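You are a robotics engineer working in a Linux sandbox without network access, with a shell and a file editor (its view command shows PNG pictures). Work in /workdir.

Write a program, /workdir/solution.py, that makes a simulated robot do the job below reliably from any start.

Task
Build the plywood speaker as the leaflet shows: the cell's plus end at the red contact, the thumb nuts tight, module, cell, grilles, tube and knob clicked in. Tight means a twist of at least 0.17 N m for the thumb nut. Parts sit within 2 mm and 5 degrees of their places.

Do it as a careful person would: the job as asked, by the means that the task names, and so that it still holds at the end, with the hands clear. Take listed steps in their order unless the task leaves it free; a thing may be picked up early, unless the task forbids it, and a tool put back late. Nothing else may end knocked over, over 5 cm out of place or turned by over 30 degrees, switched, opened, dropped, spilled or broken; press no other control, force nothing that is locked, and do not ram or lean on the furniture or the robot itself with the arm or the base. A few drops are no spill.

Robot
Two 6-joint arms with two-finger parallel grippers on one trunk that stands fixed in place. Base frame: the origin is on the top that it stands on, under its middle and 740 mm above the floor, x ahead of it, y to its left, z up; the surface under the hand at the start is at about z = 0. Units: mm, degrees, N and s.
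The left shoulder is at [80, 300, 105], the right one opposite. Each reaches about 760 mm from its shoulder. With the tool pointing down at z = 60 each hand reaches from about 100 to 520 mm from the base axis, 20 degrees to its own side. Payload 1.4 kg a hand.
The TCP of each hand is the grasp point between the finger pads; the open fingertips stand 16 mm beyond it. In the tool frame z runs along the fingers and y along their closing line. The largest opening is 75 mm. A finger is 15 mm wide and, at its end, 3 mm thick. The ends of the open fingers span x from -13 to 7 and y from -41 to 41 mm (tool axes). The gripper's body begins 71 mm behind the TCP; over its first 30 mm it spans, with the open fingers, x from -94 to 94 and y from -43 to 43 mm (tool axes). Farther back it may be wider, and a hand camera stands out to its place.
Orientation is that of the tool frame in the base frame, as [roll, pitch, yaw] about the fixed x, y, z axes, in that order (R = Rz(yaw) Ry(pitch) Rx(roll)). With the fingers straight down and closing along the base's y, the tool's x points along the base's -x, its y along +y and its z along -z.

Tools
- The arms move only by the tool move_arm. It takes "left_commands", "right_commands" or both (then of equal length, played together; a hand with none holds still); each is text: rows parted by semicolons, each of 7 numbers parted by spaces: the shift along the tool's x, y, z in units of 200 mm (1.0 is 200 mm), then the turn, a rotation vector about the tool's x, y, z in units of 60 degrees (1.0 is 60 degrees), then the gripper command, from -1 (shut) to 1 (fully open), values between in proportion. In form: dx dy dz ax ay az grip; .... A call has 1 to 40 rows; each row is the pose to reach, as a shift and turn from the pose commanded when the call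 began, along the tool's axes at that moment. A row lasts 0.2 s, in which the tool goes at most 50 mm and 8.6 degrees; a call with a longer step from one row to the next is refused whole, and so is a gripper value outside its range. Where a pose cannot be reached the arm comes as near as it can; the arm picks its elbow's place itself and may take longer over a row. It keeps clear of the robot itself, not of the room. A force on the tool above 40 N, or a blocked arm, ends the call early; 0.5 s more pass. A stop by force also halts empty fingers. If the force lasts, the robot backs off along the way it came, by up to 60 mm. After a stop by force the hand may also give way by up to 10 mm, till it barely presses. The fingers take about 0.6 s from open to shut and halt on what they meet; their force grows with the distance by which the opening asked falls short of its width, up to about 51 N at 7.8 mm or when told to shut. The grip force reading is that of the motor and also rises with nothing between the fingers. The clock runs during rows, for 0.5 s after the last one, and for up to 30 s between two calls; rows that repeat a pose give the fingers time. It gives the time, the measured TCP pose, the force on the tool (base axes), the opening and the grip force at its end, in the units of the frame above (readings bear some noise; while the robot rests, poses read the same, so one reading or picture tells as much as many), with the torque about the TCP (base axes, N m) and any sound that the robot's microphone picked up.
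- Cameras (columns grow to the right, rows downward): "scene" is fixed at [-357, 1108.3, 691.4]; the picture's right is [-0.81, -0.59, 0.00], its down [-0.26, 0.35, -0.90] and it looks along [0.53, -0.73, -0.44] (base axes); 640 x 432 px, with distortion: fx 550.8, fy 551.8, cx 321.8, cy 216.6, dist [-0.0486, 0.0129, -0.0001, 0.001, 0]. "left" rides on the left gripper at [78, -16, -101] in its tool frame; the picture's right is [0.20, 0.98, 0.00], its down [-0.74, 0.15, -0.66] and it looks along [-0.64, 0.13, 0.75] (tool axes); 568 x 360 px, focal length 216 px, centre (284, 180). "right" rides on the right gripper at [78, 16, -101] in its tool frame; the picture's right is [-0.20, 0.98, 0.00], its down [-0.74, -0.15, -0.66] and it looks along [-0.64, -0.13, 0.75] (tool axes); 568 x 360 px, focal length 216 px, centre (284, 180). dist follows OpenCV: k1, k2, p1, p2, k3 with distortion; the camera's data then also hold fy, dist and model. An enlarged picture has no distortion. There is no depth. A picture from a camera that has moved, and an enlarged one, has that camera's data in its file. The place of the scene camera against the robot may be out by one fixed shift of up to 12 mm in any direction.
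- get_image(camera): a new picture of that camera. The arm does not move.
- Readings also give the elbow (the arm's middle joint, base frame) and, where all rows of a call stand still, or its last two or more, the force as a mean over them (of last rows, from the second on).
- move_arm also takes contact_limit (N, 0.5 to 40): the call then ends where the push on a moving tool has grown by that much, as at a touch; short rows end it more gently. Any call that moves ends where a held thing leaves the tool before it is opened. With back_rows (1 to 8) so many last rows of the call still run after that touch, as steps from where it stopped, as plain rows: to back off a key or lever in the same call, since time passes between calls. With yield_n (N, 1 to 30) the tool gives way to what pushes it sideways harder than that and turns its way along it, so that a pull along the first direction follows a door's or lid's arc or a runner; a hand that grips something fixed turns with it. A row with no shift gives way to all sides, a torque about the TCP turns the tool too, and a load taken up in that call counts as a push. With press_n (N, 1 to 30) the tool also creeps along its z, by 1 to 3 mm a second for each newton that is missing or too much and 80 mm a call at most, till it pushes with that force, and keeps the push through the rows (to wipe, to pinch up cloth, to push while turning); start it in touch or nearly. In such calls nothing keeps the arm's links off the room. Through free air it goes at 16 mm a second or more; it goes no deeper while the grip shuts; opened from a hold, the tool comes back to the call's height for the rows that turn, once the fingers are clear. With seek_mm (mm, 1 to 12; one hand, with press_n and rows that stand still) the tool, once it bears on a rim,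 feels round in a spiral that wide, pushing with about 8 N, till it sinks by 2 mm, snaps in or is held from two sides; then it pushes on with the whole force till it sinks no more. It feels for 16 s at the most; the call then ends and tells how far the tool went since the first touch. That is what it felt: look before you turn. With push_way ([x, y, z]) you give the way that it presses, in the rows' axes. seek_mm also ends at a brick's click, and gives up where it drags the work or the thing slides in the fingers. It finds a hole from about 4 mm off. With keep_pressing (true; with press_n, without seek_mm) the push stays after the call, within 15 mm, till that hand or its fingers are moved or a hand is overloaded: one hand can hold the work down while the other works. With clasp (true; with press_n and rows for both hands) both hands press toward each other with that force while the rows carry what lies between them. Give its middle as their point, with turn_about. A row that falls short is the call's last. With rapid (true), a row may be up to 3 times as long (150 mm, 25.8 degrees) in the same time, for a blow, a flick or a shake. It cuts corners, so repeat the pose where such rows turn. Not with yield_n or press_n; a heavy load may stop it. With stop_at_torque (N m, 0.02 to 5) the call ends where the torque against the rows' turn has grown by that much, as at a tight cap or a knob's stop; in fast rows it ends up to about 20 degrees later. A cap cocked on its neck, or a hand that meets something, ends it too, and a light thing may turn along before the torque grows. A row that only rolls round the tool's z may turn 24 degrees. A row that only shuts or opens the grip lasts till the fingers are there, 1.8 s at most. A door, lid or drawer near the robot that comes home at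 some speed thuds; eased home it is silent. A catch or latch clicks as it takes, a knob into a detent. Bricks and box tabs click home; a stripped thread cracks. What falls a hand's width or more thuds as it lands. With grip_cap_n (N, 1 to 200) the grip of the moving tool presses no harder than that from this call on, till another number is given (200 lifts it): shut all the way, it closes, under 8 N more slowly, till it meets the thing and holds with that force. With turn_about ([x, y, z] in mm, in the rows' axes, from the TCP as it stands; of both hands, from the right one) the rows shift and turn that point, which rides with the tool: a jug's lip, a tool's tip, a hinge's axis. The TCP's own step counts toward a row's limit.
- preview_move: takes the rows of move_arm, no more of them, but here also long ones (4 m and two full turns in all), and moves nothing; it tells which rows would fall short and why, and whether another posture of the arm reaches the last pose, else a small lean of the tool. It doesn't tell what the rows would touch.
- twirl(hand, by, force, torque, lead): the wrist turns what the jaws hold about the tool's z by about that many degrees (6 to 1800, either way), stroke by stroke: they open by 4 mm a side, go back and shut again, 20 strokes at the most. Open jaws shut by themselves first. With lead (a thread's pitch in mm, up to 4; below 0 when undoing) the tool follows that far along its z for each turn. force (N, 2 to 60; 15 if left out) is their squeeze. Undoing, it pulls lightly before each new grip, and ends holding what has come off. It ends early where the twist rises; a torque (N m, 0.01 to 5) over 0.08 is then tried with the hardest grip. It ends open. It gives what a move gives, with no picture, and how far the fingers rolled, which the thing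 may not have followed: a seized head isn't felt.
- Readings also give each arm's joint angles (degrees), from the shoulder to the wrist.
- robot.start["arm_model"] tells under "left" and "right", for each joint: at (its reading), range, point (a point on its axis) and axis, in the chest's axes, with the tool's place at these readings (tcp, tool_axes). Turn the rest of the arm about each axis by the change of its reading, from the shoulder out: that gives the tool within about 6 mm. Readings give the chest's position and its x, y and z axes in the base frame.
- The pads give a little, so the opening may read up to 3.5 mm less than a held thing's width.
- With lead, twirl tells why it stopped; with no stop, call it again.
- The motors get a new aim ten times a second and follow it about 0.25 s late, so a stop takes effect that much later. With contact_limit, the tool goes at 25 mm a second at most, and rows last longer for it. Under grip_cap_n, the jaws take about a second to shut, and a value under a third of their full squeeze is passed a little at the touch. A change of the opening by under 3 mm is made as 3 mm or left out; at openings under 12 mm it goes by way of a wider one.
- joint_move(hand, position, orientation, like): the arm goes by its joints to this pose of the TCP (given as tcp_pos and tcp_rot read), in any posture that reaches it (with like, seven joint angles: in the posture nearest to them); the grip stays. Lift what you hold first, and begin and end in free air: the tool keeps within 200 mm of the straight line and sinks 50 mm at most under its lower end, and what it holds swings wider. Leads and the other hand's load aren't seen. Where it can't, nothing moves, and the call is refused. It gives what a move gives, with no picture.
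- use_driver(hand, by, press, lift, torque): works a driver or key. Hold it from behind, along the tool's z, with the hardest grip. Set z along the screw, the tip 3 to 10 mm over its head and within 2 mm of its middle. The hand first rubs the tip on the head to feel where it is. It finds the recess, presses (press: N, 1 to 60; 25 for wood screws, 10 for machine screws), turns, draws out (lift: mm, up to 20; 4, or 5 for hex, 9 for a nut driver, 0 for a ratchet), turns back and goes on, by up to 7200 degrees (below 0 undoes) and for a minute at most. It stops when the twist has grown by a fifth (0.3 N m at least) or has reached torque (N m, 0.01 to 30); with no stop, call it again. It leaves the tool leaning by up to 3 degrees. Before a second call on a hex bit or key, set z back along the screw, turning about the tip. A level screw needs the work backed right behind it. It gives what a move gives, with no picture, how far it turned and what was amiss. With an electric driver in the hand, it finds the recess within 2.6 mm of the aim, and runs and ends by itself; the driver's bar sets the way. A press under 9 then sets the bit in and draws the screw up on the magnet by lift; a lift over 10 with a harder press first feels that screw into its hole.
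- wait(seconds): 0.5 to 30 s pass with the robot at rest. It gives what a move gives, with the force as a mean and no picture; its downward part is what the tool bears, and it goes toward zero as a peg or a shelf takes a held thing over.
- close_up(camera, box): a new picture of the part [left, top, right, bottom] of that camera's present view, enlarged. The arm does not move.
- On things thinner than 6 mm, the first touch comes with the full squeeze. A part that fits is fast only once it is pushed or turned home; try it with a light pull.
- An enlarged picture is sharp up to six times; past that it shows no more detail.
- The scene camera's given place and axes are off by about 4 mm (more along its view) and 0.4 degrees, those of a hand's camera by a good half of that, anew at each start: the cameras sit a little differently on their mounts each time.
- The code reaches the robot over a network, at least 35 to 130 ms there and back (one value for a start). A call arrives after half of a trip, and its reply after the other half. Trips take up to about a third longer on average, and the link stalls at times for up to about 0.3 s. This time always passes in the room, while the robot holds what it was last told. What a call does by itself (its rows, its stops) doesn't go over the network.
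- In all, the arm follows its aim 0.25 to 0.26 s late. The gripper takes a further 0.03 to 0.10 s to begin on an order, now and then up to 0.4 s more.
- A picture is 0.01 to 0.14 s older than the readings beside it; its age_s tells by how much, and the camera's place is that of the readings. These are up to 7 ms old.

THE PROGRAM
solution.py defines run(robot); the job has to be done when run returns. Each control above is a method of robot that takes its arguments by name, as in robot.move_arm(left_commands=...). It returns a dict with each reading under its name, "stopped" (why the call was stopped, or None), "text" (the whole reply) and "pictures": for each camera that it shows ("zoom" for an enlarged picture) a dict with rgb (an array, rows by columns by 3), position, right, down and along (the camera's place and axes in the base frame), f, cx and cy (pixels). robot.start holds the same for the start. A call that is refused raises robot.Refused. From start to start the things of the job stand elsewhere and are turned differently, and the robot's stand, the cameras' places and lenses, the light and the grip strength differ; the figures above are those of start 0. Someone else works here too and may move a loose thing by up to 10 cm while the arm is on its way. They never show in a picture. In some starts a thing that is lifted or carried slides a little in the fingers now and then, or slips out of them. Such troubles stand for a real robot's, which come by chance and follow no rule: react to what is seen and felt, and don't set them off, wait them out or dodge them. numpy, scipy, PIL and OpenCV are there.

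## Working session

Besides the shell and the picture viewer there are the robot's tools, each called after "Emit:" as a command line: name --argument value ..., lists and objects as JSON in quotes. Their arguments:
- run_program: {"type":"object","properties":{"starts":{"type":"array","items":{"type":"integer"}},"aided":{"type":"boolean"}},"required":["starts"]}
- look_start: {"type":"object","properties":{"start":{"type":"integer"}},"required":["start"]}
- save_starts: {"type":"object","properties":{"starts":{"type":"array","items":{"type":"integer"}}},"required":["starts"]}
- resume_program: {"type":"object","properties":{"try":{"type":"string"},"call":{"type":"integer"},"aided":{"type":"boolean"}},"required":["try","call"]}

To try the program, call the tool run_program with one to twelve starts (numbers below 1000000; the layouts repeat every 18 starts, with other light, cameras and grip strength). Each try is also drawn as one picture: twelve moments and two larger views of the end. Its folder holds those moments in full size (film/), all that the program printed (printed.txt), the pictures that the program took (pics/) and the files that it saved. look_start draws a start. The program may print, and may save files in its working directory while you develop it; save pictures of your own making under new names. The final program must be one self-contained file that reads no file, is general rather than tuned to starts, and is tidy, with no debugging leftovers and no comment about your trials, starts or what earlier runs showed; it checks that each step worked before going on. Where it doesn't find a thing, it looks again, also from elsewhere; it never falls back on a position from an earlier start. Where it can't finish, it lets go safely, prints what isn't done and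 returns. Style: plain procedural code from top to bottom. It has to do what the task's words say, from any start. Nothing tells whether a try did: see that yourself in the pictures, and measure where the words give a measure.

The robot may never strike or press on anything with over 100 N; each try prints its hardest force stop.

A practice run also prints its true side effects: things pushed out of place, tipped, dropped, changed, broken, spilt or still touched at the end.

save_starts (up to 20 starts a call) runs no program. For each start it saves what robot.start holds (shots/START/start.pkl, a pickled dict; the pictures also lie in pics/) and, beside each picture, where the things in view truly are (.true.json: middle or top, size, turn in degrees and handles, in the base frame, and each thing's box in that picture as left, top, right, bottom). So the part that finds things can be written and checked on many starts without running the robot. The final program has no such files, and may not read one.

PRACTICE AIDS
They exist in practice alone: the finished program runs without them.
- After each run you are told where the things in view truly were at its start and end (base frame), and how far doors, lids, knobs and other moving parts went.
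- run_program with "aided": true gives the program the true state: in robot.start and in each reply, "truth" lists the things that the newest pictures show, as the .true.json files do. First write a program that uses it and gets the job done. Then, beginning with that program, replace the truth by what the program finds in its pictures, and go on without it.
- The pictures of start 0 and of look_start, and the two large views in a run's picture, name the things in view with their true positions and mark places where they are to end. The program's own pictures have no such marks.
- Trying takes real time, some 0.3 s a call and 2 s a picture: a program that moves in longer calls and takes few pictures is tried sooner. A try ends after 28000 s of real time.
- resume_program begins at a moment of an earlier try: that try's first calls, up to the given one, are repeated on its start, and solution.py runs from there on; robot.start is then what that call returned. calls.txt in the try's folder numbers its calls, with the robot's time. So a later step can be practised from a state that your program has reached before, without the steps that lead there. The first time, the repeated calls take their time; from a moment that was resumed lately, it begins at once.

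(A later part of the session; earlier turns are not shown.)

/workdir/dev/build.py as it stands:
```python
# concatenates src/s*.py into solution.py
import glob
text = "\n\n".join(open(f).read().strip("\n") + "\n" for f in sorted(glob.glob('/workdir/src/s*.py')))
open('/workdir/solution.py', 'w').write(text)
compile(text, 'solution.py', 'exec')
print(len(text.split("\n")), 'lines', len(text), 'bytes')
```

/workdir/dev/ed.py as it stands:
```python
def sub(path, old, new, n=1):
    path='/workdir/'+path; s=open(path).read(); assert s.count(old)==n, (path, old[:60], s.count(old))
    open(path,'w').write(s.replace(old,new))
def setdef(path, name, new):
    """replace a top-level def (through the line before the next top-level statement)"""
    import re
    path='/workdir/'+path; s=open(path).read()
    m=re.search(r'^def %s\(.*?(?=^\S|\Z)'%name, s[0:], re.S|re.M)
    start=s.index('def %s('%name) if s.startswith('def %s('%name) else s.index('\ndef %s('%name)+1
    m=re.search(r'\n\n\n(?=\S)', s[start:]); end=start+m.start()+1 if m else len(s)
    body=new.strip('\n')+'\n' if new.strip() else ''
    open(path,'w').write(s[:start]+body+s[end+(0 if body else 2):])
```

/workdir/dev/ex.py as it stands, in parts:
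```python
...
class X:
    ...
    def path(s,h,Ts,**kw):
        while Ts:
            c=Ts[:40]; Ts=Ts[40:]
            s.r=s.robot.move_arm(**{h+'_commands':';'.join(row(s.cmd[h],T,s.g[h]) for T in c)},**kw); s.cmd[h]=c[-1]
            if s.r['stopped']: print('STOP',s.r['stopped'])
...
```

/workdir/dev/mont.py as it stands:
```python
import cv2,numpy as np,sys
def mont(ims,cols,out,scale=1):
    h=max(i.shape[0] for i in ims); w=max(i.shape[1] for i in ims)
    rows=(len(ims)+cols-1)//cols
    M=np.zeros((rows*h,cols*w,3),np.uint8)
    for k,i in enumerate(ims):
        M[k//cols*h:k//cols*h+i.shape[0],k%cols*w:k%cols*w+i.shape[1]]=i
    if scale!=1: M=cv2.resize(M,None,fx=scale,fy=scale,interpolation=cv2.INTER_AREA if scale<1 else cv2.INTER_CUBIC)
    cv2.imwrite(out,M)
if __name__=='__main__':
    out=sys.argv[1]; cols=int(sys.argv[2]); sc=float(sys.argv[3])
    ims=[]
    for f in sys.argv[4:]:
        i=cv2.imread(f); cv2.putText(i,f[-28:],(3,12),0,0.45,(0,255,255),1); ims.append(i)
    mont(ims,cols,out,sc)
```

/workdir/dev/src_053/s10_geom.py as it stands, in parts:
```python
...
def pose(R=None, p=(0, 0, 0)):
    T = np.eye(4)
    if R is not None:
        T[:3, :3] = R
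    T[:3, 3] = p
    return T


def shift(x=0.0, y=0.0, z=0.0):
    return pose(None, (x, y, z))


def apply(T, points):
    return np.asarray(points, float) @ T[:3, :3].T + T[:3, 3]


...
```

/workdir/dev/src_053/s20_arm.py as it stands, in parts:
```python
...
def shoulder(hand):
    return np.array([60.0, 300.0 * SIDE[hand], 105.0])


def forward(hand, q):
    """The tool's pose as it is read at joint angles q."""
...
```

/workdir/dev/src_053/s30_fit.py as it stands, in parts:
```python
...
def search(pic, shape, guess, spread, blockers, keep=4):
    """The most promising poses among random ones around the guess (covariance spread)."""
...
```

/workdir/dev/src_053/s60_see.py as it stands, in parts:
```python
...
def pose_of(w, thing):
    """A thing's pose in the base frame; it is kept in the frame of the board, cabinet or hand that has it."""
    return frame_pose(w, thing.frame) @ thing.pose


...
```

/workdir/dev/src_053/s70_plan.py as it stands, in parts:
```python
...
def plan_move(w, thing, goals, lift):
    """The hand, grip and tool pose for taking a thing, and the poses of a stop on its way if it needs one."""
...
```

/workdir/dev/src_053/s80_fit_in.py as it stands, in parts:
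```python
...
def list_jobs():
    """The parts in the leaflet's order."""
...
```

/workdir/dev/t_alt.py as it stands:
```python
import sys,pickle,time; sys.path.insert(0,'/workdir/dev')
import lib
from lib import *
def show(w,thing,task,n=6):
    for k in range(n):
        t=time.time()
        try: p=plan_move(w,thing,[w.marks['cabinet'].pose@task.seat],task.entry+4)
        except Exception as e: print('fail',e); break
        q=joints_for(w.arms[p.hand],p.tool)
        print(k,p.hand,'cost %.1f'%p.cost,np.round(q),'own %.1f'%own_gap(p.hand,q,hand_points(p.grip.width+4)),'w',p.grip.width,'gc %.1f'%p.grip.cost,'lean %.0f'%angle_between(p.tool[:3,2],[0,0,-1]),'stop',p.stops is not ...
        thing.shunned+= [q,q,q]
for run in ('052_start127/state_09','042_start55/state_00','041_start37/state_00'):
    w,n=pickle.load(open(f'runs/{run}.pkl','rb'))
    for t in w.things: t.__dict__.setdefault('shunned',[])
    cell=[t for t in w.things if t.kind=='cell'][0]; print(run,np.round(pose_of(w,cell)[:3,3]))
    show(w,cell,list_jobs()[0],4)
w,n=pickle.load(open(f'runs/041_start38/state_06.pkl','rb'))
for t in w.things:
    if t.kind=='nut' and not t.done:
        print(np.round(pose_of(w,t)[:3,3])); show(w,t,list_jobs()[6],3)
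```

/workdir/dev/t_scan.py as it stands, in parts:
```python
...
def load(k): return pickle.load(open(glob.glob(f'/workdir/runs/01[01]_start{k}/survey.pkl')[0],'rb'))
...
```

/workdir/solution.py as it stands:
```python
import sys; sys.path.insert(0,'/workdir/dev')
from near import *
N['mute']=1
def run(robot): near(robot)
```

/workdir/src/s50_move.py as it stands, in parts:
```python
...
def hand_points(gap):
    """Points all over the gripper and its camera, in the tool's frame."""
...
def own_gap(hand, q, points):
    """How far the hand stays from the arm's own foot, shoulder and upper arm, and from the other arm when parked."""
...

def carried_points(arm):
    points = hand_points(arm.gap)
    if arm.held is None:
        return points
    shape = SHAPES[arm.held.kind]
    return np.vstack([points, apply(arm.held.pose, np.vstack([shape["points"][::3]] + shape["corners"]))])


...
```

```bash
cd /workdir; python3 - <<'E'
import pickle,re,sys; sys.path.insert(0,'dev')
from lib import *
D=[]
for run,h in(('145','left'),('146','right')):
    o=pickle.load(open(f'runs/054_start{run}/probe_{h}.pkl','rb'))
    for q,g,t in o:
        m=re.search(r'short by ([\d.]+) mm',t); D.append((h,q,g,float(m[1]) if m else 0,'another posture' in t))
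    G=np.array([(g,'short' in t and 'another posture' not in t) for q,g,t in o])
    print(h,[(a,'%d/%d'%(G[(G[:,0]>=a)&(G[:,0]<a+3),1].sum(),((G[:,0]>=a)&(G[:,0]<a+3)).sum())) for a in range(-14,16,3)])
pickle.dump(D,open('dev/probe2.pkl','wb'))
def terms(hand,q,points):
    T = shift(*-shoulder(hand)[:2]) @ forward(hand, q)
    body, camera = apply(T, points[points[:, 0] < 40]), apply(T, [92, -16 * SIDE[hand], -110])
    swing = rz(-SIDE[hand] * q[0])
    upper, to_camera = swing @ ry(q[1])[:, 2], camera - swing @ [20, 0, 105]
    return np.array([(np.abs(body) - [37, 95, 73]).max(1).min(),
               np.maximum(np.hypot(body[:, 0], body[:, 1]) - 60, body[:, 2] - 130).min(),
               max(math.hypot(*camera[:2]) - 69, camera[2] - 144),
               norm(to_camera - upper * np.clip(to_camera @ upper, 0, UPPER_ARM)) - 49])
for h,q,g,s,ap in D:
    if g>1 and s>0 and not ap: print(h[0],np.round(q).astype(int),np.round(terms(h,q,hand_points(25))).astype(int),s)
E
grep -n "^\[\(19[5-9]\|20[0-9]\|21[0-9]\|31[0-9]\|32[0-2]\)\]" runs/054_start164/log.txt | grep -v "fit#.*board" | cut -c1-150; grep -n "^\[15[0-7]\]" runs/054_start145/log.txt | grep -v "fit#" | cut -c1-150
```

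```text
left [(-14, '46/46'), (-11, '36/36'), (-8, '26/26'), (-5, '25/27'), (-2, '17/27'), (1, '16/28'), (4, '7/22'), (7, '3/18'), (10, '2/14'), (13, '1/16')]
right [(-14, '28/34'), (-11, '24/37'), (-8, '23/36'), (-5, '15/36'), (-2, '8/32'), (1, '4/25'), (4, '4/17'), (7, '1/11'), (10, '1/13'), (13, '0/19')]
l [ -3 -22 140  73  61 -45] [39 17  2  4] 43.0
l [ 41 -37 151  62  81 -87] [ 6  1 90 99] 33.0
l [-18 -13 141  61  87   9] [40 40  7  2] 3.0
l [-47  -9 135  80  90  55] [ 26   5  85 100] 22.0
l [ 31 -10 136  66  81 -24] [31 46 19  2] 29.0
l [  7  -9 135  79  85 -59] [31  3 60 75] 12.0
l [ -5 -15 143  71  60 -98] [26  3 83 91] 14.0
l [ 19 -19 136  81  94  81] [ 24   7 116 132] 20.0
l [ 33 -21 136  75  86 -40] [29  3 45 36] 4.0
l [ -6 -29 143  68  97  18] [35 15 13  3] 7.0
l [ 70 -13 139  73  91 -76] [  1   9  97 112] 8.0
l [-38 -22 143  70  93  96] [ 22   3 141 147] 4.0
l [ 24 -18 137  77  72 -87] [39  5 88 98] 3.0
l [-21 -13 136  78  77 -52] [31  6 29 46] 4.0
l [ 41 -10 141  76 103 108] [ 10   1 140 145] 40.0
l [ 21  -8 133  84  96  89] [ 22  11 136 144] 9.0
l [ -5 -19 138  74  83 -72] [42  1 77 94] 8.0
l [ 41 -13 139  68  80 -34] [14 18 15 13] 49.0
l [ 41   8 136  66 106 -15] [21 27 21  4] 15.0
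l [ 23  -6 139  66  85 -29] [23 19 15 11] 33.0
l [-19 -11 134  81  80 -71] [29  7 76 91] 14.0
l [ 33   3 142  65 108 -21] [15  3 23  9] 27.0
l [ 52 -42 148  65  89 -86] [ 21   5  93 111] 12.0
l [ 54  -9 137  69 109 -17] [16 21 42  7] 6.0
l [ 57 -24 137  81  80 -84] [  7   3  87 106] 32.0
l [-22 -25 144  67  76 -84] [16  7 88 96] 17.0
l [  4 -11 135  81  89 -49] [24  4 56 58] 18.0
l [-22 -18 145  65  97  18] [14  7  4  2] 14.0
l [ 45 -24 144  68 114  84] [ 16   1  98 103] 13.0
r [ 51 -21 141  60  95 -23] [18 34 11  7] 48.0
r [ 20  -2 138  70  67 -45] [12 22 12 20] 46.0
r [ 25  -8 140  69  70 -41] [ 9 18  1 13] 55.0
r [-41 -25 138  70  65 -45] [50 22  7 16] 34.0
r [  7  -8 138  71  64 -42] [33 29  2  9] 40.0
r [ 16 -20 143  63  93 -26] [21 13 12  3] 42.0
r [ 24 -31 140  68  88 -30] [38 10 25 10] 26.0
r [  6 -10 138  67  87 -25] [37 26 22  4] 27.0
r [ 36 -29 140  64  84 -27] [32 26 15  2] 41.0
r [ 33 -23 142  63  88 -27] [25 23 11  5] 41.0
210:[195] settle False tol 0.45 (0.0 0.5 0.2) (-0.5 -0.4 1.8)
211:[196]  fit#98 speaker z1.0 e0.86 c1.00 n221 s2.0 d (-0.7 0.4 1.1) (-0.4 0.2 0.0)
213:[197]  fit#100 speaker z3.5 e0.78 c1.00 n134 s2.8 d (-0.2 0.2 1.6) (-0.7 0.0 0.1)
214:[197]   fit#101 nut z3.5 e0.81 c0.87 n78 s0.7 d (-0.0 -0.0 0.1) (-0.1 0.0 -0.0)
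215:[197]  held (1.8 -0.0 4.8) z (0.263 0.002 -0.965) gap 20.5
216:[197] watch (0.06 0.67 12.35)(0.6 -0.1 1.7)
217:[199] settle True tol 0.45 (0.2 0.2 0.5) (-0.1 -0.1 2.0)
218:[200]  fit#102 speaker z1.0 e0.86 c1.00 n216 s1.4 d (0.1 0.1 0.6) (-0.3 0.2 -0.0)
220:[201]  fit#104 speaker z3.5 e0.76 c1.00 n128 s2.3 d (-0.0 0.2 1.4) (-0.5 0.1 0.1)
221:[201]   fit#105 nut z3.5 e0.81 c0.87 n77 s0.7 d (-0.0 -0.0 0.1) (-0.1 0.1 -0.0)
222:[201]  held (1.8 -0.0 4.8) z (0.262 0.002 -0.965) gap 20.5
223:[201] watch (0.05 0.08 12.90)(0.2 0.2 2.0)
224:[202]  dip 5.0 (152.4 139.2 100.3) (-0.4 -2.2 -1.1)
225:[203]  sink (1.5) (152.4 139.8 99.5) F (1.9 4.4 3.9) clicks 1
226:[205]   fit#106 speaker z1.0 e0.87 c1.00 n172 s1.8 d (-0.7 0.0 0.0) (0.4 0.2 -0.2)
228:[206]   fit#108 speaker z3.5 e0.76 c1.00 n116 s2.2 d (-0.2 0.1 -0.8) (0.6 -0.1 -0.1)
229:[206]    fit#109 nut z3.5 e0.83 c0.86 n79 s0.7 d (0.0 -0.0 0.1) (-0.2 -0.1 -0.0)
230:[206]   held (1.8 -0.0 4.8) z (0.266 0.002 -0.964) gap 20.5
231:[206]  watch (-0.64 -0.30 4.96)(0.1 -0.1 -0.4)
232:[206] lower_in True
233:[208] open_to 40 gap 39.5 force 0
234:[210] fit#110 speaker z1.0 e0.87 c1.00 n182 s1.4 d (-0.4 0.0 -0.5) (0.1 0.4 -0.0)
236:[211] fit#112 speaker z3.6 e0.70 c1.00 n89 s1.7 d (-0.3 0.2 -0.5) (0.5 -0.1 -0.1)
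237:[211] fit#113 nut z3.6 e0.77 c1.00 n99 s1.5 d (-0.7 1.2 1.7) (-1.2 -0.7 0.0)
238:[211] fit#114 nut z3.6 e0.73 c1.00 n95 s2.7 d (-0.2 0.6 -2.0) (-0.5 -0.3 0.0)
239:[211] FINAL nut (-0.61 -0.22 5.12)(0.3 -0.5 -0.0)
240:[211] PRINT in its place: nut
241:[211] SAVED 12 call 211 t 300.2
242:[211] ===== nut t=300 wall 949
243:[211] PRINT trouble: the nut is not where it was
244:[214]  travel right (238.3 -369.6 160.8) q (-19 -7 103 84 90 -10) miss (-0.1 -0.3 0.0 0.2 -0.0 0.1)
245:[215]  travel left (395.5 245.5 139.2) q (8 12 88 68 84 -8) miss (-0.0 0.2 -0.5 0.5 0.1 0.0)
299:[310]  fit#146 speaker z1.0 e0.82 c1.00 n170 s2.0 d (0.4 0.9 -0.2) (0.5 0.0 -0.0)
301:[311]  fit#148 nut z3.6 e0.84 c1.00 n111 s0.7 d (-0.2 -0.2 0.7) (1.0 1.3 0.0)
302:[311]  best_rest tilt 1 -> 1
303:[311]  fit#149 nut z3.6 e0.85 c1.00 n111 s0.4 d (-0.1 -0.1 0.5) (0.0 0.1 0.0)
304:[311]  fit#150 nut z3.6 e0.84 c0.99 n111 s0.7 d (0.2 0.1 0.1) (0.2 -0.1 0.0)
305:[312]  fit#151 speaker z1.0 e0.82 c1.00 n170 s1.9 d (0.4 0.8 -0.2) (0.5 0.1 -0.0)
307:[313]  fit#153 nut z3.6 e0.43 c1.00 n81 s2.0 d (-0.9 -0.1 0.4) (-0.5 -0.3 -8.2)
308:[313]  best_rest tilt 91 -> 0
309:[313]  fit#154 nut z3.6 e0.83 c1.00 n110 s0.5 d (-0.2 -0.1 0.5) (0.5 -0.2 0.0)
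310:[313]  fit#155 nut z3.6 e0.83 c0.99 n110 s0.7 d (0.1 0.0 0.1) (0.2 -0.1 0.0)
311:[313] FOUND nut (147.3 -189.3 26.0) tilt 0 merit 0.84
312:[313] PLAN nut (147 -189 26) left cost 8.8 lean 0 stop None t=446
313:[314] travel right (240.1 -369.8 158.2) q (-19 -7 103 83 90 -10) miss (0.0 0.5 0.1 0.0 0.0 -0.2)
314:[316] travel left (144.5 -196.5 80.6) q (83 51 42 85 86 -103) miss (0.3 -1.8 -1.1 -0.1 -0.1 -0.3)
315:[317] fit#156 speaker z1.0 e0.96 c1.00 n134 s2.5 d (1.9 -0.5 0.1) (0.7 0.1 -0.3)
317:[318] fit#158 nut z3.6 e0.70 c0.84 n92 s0.8 d (0.4 -0.3 1.0) (-0.3 1.0 0.0)
318:[318] best_rest tilt 1 -> 1
319:[318] fit#159 nut z3.6 e0.70 c0.84 n92 s0.4 d (0.2 0.0 0.5) (0.1 -0.0 -0.0)
320:[318] fit#160 nut z3.6 e0.69 c0.84 n92 s1.2 d (-0.6 -0.0 0.2) (-0.1 0.3 -0.0)
321:[319]    ! move_arm stopped in row 5 (right hand): the arm was blocked; the commanded pose is now the measured one [] 
322:[319] PRINT trouble: stopped in row 5 (right hand): the arm was blocked; the commanded pose is now the measured one
323:[322] PLAN nut (147 -190 26) right cost 10.1 lean 15 stop None t=505
96:[150] travel left (152.8 257.4 64.1) q (34 -16 135 74 88 -34) miss (-0.2 0.1 0.1 0.4 0.3 -0.2)
101:[153] settle True tol 1.5 (0.2 0.4 1.2) (-0.1 -0.5 -0.2)
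106:[156]    ! move_arm None ["left hand out of reach, approached as far as the arm can: row 2 (row 2: the arm would meet the robot's body; short by 1
107:[157] PRINT trouble: the arm cannot get there
```

```bash
cd /workdir; grep -n "^\[[0-9]*\] nut" runs/054_start164/log.txt | head -5; grep "^\[3[012][0-9]\]" runs/054_start146/log.txt | grep -v "fit#" | cut -c1-120 | head -8; cat > dev/t_own.py <<'E'
import pickle,re,sys; sys.path.insert(0,'/workdir/dev')
from lib import *
from scipy.optimize import minimize
def rel(p): p=np.atleast_2d(p); return np.c_[p[:,0]-60,np.abs(p[:,1])-300,p[:,2]]
P=hand_points(40)
for q in ([83,51,42,85,86,-103],[83,52,46,81,86,-103],[83,52,52,75,86,-103]):
    q=np.array(q,float); T=forward('left',q); body=rel(apply(T,P[P[:,0]<40])); cam=apply(T,[92,-16,-110])
    print(np.round(T[:3,3]),'cam',np.round(cam),'foot',(np.abs(body)-[37,95,73]).max(1).min().round(),'shoulder',np.maximum(np.hypot(body[:,0],body[:,1])-60,body[:,2]-130).min().round(),'min y',apply(T,P)[apply(T,P)[:,1].argmin()].round(), 'min x',apply(T,P)[apply(T,P)[:,0].argmin()].round())
D=[d for d in pickle.load(open('/workdir/dev/probe2.pkl','rb')) if not d[4]]
P=hand_points(25); P=P[P[:,0]<40]
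pre=[]
for h,q,g,s,_ in D:
    T=shift(*-shoulder(h)[:2])@forward(h,q); b=apply(T,P); sw=rz(-SIDE[h]*q[0])
    pre.append((T,(np.abs(b)-[37,95,73]).max(1).min(),np.maximum(np.hypot(b[:,0],b[:,1])-60,b[:,2]-130).min(),sw@ry(q[1])[:,2],sw@[20,0,105],SIDE[h]))
Ts=np.array([p[0] for p in pre]); foot,sh=np.array([p[1] for p in pre]),np.array([p[2] for p in pre]); up=np.array([p[3] for p in pre]); o=np.array([p[4] for p in pre]); sd=np.array([p[5] for p in pre])
bad=np.array([d[3]>0 for d in D])
def gaps(x,m):
    c=np.einsum('nij,nj->ni',Ts[m],np.c_[np.full(m.sum(),x[0]),x[1]*sd[m],np.full(m.sum(),x[2]),np.ones(m.sum())])[:,:3]
    t=c-o[m]; a=np.clip((t*up[m]).sum(1),0,264)
    return np.c_[foot[m]-x[6],sh[m]-x[7],np.maximum(np.hypot(c[:,0],c[:,1])-x[3],c[:,2]-x[4]),norm(t-up[m]*a[:,None],axis=1)-x[5]]
x0=np.array([92,-16,-110,69,144,49,0,0.])
for name,m in(('left',sd>0),('right',sd<0),('both',sd!=0)):
    loss=lambda x:np.log1p(np.exp(np.where(bad[m],1,-1)*gaps(x,m).min(1)/2.5)).sum()+1e-3*((x-x0)**2).sum()
    best=min((minimize(loss,x0+np.random.default_rng(k).normal(0,6,8),method='Powell') for k in range(5)),key=lambda r:r.fun)
    g=gaps(best.x,m).min(1); print(name,round(loss(x0)),round(best.fun),best.x.round(),'wrong',((g>0)&bad[m]).sum(),((g<0)&~bad[m]).sum(),'worst',np.sort(g[bad[m]])[-5:].round())
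E
python3 dev/t_own.py
```

```text
6:[54] nut (225.6 -151.3 26.0) yaw 0.0 tilt 0.0 merit 0.7
9:[54] nut (197.6 -232.7 26.0) yaw -0.0 tilt 0.0 merit 0.5
10:[54] nut (143.0 -230.4 26.0) yaw 0.0 tilt 0.0 merit 0.3
[302] FINAL nut (0.04 0.32 5.72)(-0.6 0.3 -0.0)
[302] PRINT in its place: nut
[302] SAVED 12 call 302 t 426.6
[302] ===== nut t=427 wall 1132
[302] PLAN nut (147 -189 26) left cost 8.8 lean 0 stop None t=427
[304] travel right (239.3 -370.0 161.3) q (-19 -7 103 84 90 -10) miss (0.2 -0.1 -0.3 0.4 0.2 0.0)
[306] travel left (141.7 -191.6 80.0) q (83 50 42 86 85 -103) miss (0.5 -2.4 0.0 0.2 -0.0 0.0)
[308] best_rest tilt 1 -> 1
[ 151. -184.   76.] cam [ 251. -173.  179.] foot 20.0 shoulder 6.0 min y [ 162. -245.  130.] min x [  50. -233.  137.]
[ 151. -186.   50.] cam [ 251. -177.  154.] foot 8.0 shoulder 3.0 min y [ 162. -247.  103.] min x [  51. -236.  110.]
[ 151. -187.   24.] cam [ 252. -178.  127.] foot -1.0 shoulder 2.0 min y [ 162. -249.   77.] min x [  51. -237.   84.]
left 93 59 [  75.  -21. -106.   72.  145.   59.    3.    4.] wrong 10 13 worst [2. 4. 4. 4. 7.]
right 205 82 [  70.  -21. -101.   81.  138.   61.  -10.   -8.] wrong 17 23 worst [5. 6. 7. 8. 8.]
both 298 225 [  73.  -22. -104.   74.  143.   60.   -1.   -3.] wrong 41 49 worst [ 9. 11. 11. 11. 14.]
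```

```bash
cd /workdir; export OMP_NUM_THREADS=1; python3 - <<'E'
import sys; sys.path.insert(0,'dev')
from ed import sub,setdef
setdef('src/s50_move.py','own_gap','''def own_gap(hand, q, points):
    """How far the hand stays from both arms' feet and shoulders, its own upper arm and the other arm when parked."""
    T, (x, y, z) = forward(hand, q), shoulder(hand)
    body, camera = apply(T, points[points[:, 0] < 40]), apply(T, [78, -21 * SIDE[hand], -105])
    by_foot = np.abs(np.abs(body) - [x, abs(y), 0])
    swing = rz(-SIDE[hand] * q[0])
    upper, to_camera = swing @ ry(q[1])[:, 2], camera - [x, y, z] - swing @ [20, 0, 0]
    both = np.vstack([body, camera])
    return min((by_foot - [37, 95, 73]).max(1).min(),
               np.maximum(np.hypot(by_foot[:, 0], by_foot[:, 1]) - 60, body[:, 2] - 130).min(),
               max(math.hypot(camera[0] - x, camera[1] - y) - 75, camera[2] - 144),
               norm(to_camera - upper * np.clip(to_camera @ upper, 0, UPPER_ARM)) - 59,
               np.maximum(SIDE[hand] * both[:, 1] + 255, both[:, 0] - 380).min())
''')
E
python3 - <<'E'
import pickle,sys; sys.path.insert(0,'/workdir/dev')
from lib import *
D=[d for d in pickle.load(open('/workdir/dev/probe2.pkl','rb')) if not d[4]]
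for h in SIDE:
    for name,fn in(('old',lambda d:d[2]),('new',lambda d:own_gap(d[0],d[1],hand_points(25)))):
        G=np.array([(fn(d),d[3]>0) for d in D if d[0]==h])
        print(h,name,[(a,'%d/%d'%(G[(G[:,0]>=a)&(G[:,0]<a+4),1].sum(),((G[:,0]>=a)&(G[:,0]<a+4)).sum())) for a in range(-7,25,4)])
for q in([35,-15,142,65,87,-34],[25,-3,137,70,80,-47],[83,52,52,75,86,-103],[26,-8,139,63,85,15]): print(q,own_gap('left',np.array(q,float),hand_points(25)))
E
sed -i "s/for run in ('052_start127\/state_09','042_start55\/state_00','041_start37\/state_00')/for run in ('054_start145\/state_09','054_start163\/state_09','042_start55\/state_00','041_start37\/state_00')/; s/list_jobs()\[0\],4/list_jobs()[0],1/; s/041_start38\/state_06/054_start146\/state_12/; s/list_jobs()\[6\],3/list_jobs()[6],2/" dev/t_alt.py; python3 dev/t_alt.py
```

```text
left old [(-7, '32/33'), (-3, '23/34'), (1, '19/35'), (5, '7/28'), (9, '2/18'), (13, '1/16'), (17, '0/0'), (21, '0/0')]
left new [(-7, '30/33'), (-3, '22/31'), (1, '12/36'), (5, '6/24'), (9, '1/12'), (13, '0/14'), (17, '0/1'), (21, '0/0')]
right old [(-7, '29/52'), (-3, '12/41'), (1, '5/31'), (5, '3/16'), (9, '2/16'), (13, '0/19'), (17, '0/0'), (21, '0/0')]
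right new [(-7, '24/48'), (-3, '7/38'), (1, '1/24'), (5, '0/15'), (9, '0/15'), (13, '0/14'), (17, '0/2'), (21, '0/0')]
[35, -15, 142, 65, 87, -34] 0.026018400805263298
[25, -3, 137, 70, 80, -47] 13.382713354097646
[83, 52, 52, 75, 86, -103] 1.882197516510793
[26, -8, 139, 63, 85, 15] 12.886946530456811
054_start145/state_09 [138. 279.  21.]
0 left cost 32.7 [ 25.  -3. 137.  70.  80. -47.] own 13.5 w 18 gc 2.4 lean 26 stop True 11.6s
054_start163/state_09 [138. 279.  21.]
0 left cost 32.4 [ 28.  -7. 139.  69.  82. -42.] own 10.9 w 18 gc 2.4 lean 21 stop True 17.0s
042_start55/state_00 [138. 279.  21.]
0 left cost 32.9 [ 25.  -3. 137.  70.  80. -47.] own 13.1 w 18 gc 2.4 lean 26 stop True 17.2s
041_start37/state_00 [138. 279.  21.]
0 left cost 40.9 [ 26.  -0. 138.  72.  85. -46.] own 3.0 w 18 gc 0.8 lean 29 stop True 19.2s
[ 197. -232.   26.]
0 right cost 9.4 [ 26. -30. 147.  50.  98.  34.] own 26.7 w 21.6 gc 0.8 lean 15 stop False 0.6s
1 right cost 9.6 [ 24. -29. 146.  53.  76. -56.] own 17.7 w 21.6 gc 0.8 lean 15 stop False 0.6s
[ 143. -231.   26.]
0 right cost 11.1 [ 21. -10. 140.  63.  84.  20.] own 18.1 w 21.6 gc 0.8 lean 15 stop False 0.6s
1 right cost 21.2 [  1.   1. 140.  66.  75.  27.] own 6.8 w 21.6 gc 1.5 lean 30 stop False 4.0s
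[ 147. -189.   26.]
0 left cost 9.2 [  82.   50.   53.   78.   86. -113.] own 11.5 w 21.6 gc 0.0 lean 0 stop False 0.7s
1 right cost 10.3 [  50.  -28.  146.   65.   74. -101.] own 13.1 w 21.6 gc 0.8 lean 15 stop False 0.6s
```

```bash
cd /workdir; export OMP_NUM_THREADS=1; python3 - <<'E'
import sys; sys.path.insert(0,'dev')
from ed import sub,setdef
sub('src/s50_move.py','''    by_foot = np.abs(np.abs(body) - [x, abs(y), 0])
''','''    by_foot, doubt = np.abs(np.c_[body[:, 0] - x, np.abs(body[:, 1]) - abs(y), body[:, 2]]), 8 * (body[:, 1] * y < 0)
''')
sub('src/s50_move.py','''    return min((by_foot - [37, 95, 73]).max(1).min(),
               np.maximum(np.hypot(by_foot[:, 0], by_foot[:, 1]) - 60, body[:, 2] - 130).min(),
''','''    return min(((by_foot - [37, 95, 73]).max(1) - doubt).min(),
               (np.maximum(np.hypot(by_foot[:, 0], by_foot[:, 1]) - 60, body[:, 2] - 130) - doubt).min(),
''')
E
cat > dev/t_allplans.py <<'E'
# plans for all parts in all layouts, old own_gap against new
import sys,pickle,glob,time,re; sys.path.insert(0,'/workdir/dev')
import lib
from lib import *
src=open('/workdir/dev/src_053/s50_move.py').read(); code=src[src.index('def own_gap'):src.index('def carried_points')]
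ns=dict(lib.__dict__); exec(code,ns); old,new=ns['own_gap'],lib.own_gap
seen=set()
for d in sorted(glob.glob('/workdir/runs/04[129]_*')+glob.glob('/workdir/runs/052_*'),reverse=True):
    s=int(d.split('start')[1]); L=s%18
    if L in seen or L%2!=int(sys.argv[1]): continue
    try: states=[pickle.load(open(f'{d}/state_{k:02d}.pkl','rb'))[0] for k in (0,5,8,9)]
    except Exception: continue
    seen.add(L); out=[]
    for w,ks in zip(states,((0,1),(5,6),(8,),(9,10,11,12,13,14))):
        for t in w.things: t.shunned=[]
        for k in ks:
            task=list_jobs()[k]
            for thing in [t for t in w.things if t.kind==task.kind and not t.done]:
                if L==1 and k==0: continue
                r=[]
                for fn in (old,new):
                    lib.own_gap=fn
                    try: p=plan_move(w,thing,[w.marks['cabinet'].pose@task.seat],task.entry+4); r.append((p.hand[0],round(p.cost,1),p.stops is not None))
                    except Exception as e: r.append(('x',99,str(e)))
                if abs(r[0][1]-r[1][1])>1 or r[1][1]>14: out.append(f'{k}{task.kind}{np.round(pose_of(w,thing)[:2,3]).astype(int)} {r[0][0]}{r[0][1]}->{r[1][0]}{r[1][1]}{"S"*(r[1][2]==True)}')
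    print(L,s,'; '.join(out),flush=True)
print(sorted(seen))
E
(timeout 500 python3 dev/t_allplans.py 0 > /tmp/p0.txt 2>&1 &) ; timeout 500 python3 dev/t_allplans.py 1; sleep 5; cat /tmp/p0.txt
```

```text
9 99 0cell[241 371] l14.1->l14.1; 5nut[ 312 -199] r14.2->r14.2S; 5nut[ 244 -248] r14.2->r14.2S
11 101 
17 71 
15 69 0cell[151 307] l24.9->l24.9
13 67 
5 59 
1 55 5nut[506 -14] x99->x99; 6nut[506 -14] x99->x99
7 43 9driver[453 164] l14.3->l14.3S
3 39 0cell[188 264] l15.5->l15.5S; 9driver[484 370] l23.5->l23.5S; 10driver[484 370] l24.1->l24.1S
[1, 3, 5, 7, 9, 11, 13, 15, 17]
0 90 9driver[467 560] l42.4->l42.4S; 10driver[467 560] l42.4->l42.4S; 12grille[ 507 -176] r14.8->r14.8
16 124 
8 116 
14 104 0cell[220 318] l11.7->l10.0; 9driver[457 169] l15.8->l15.8S; 9driver[503 303] l17.1->l17.1S
12 102 9driver[556 371] l39.9->l39.9S; 10driver[556 371] l39.9->l39.9S
4 58 
10 46 0cell[142 337] l17.9->l17.9
2 38 9driver[417 439] l29.1->l29.1S; 10driver[417 439] l26.5->l26.5S
[0, 2, 4, 8, 10, 12, 14, 16]
```

```bash
cd /workdir && python3 dev/build.py && wc solution.py && python3 -c "import ast;ast.parse(open('solution.py').read())" && head -40 solution.py && ls runs | tail -5
```

```text
2805 lines 130866 bytes
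  2804  17816 130866 solution.py
"""Builds the plywood speaker, part by part, guided by the hand cameras."""
import copy
import itertools
import math
from types import SimpleNamespace

import cv2
import numpy as np
from scipy.spatial import ConvexHull
from scipy.spatial.transform import Rotation


class Trouble(Exception):
    """A step did not go as planned."""


class Gone(Trouble):
    """A thing is not where it was thought to be."""

    def __init__(self, thing):
        super().__init__(f"the {thing.kind} is not where it was")
        self.thing = thing


# ---------------------------------------------------------------- geometry

inv = np.linalg.inv
norm = np.linalg.norm
DOWN = np.diag([-1.0, 1.0, -1.0])


def rx(deg):
    c, s = math.cos(math.radians(deg)), math.sin(math.radians(deg))
    return np.array([[1, 0, 0], [0, c, -s], [0, s, c]])


def ry(deg):
    c, s = math.cos(math.radians(deg)), math.sin(math.radians(deg))
    return np.array([[c, 0, s], [0, 1, 0], [-s, 0, c]])

053_start151
054_start145
054_start146
054_start163
054_start164
```

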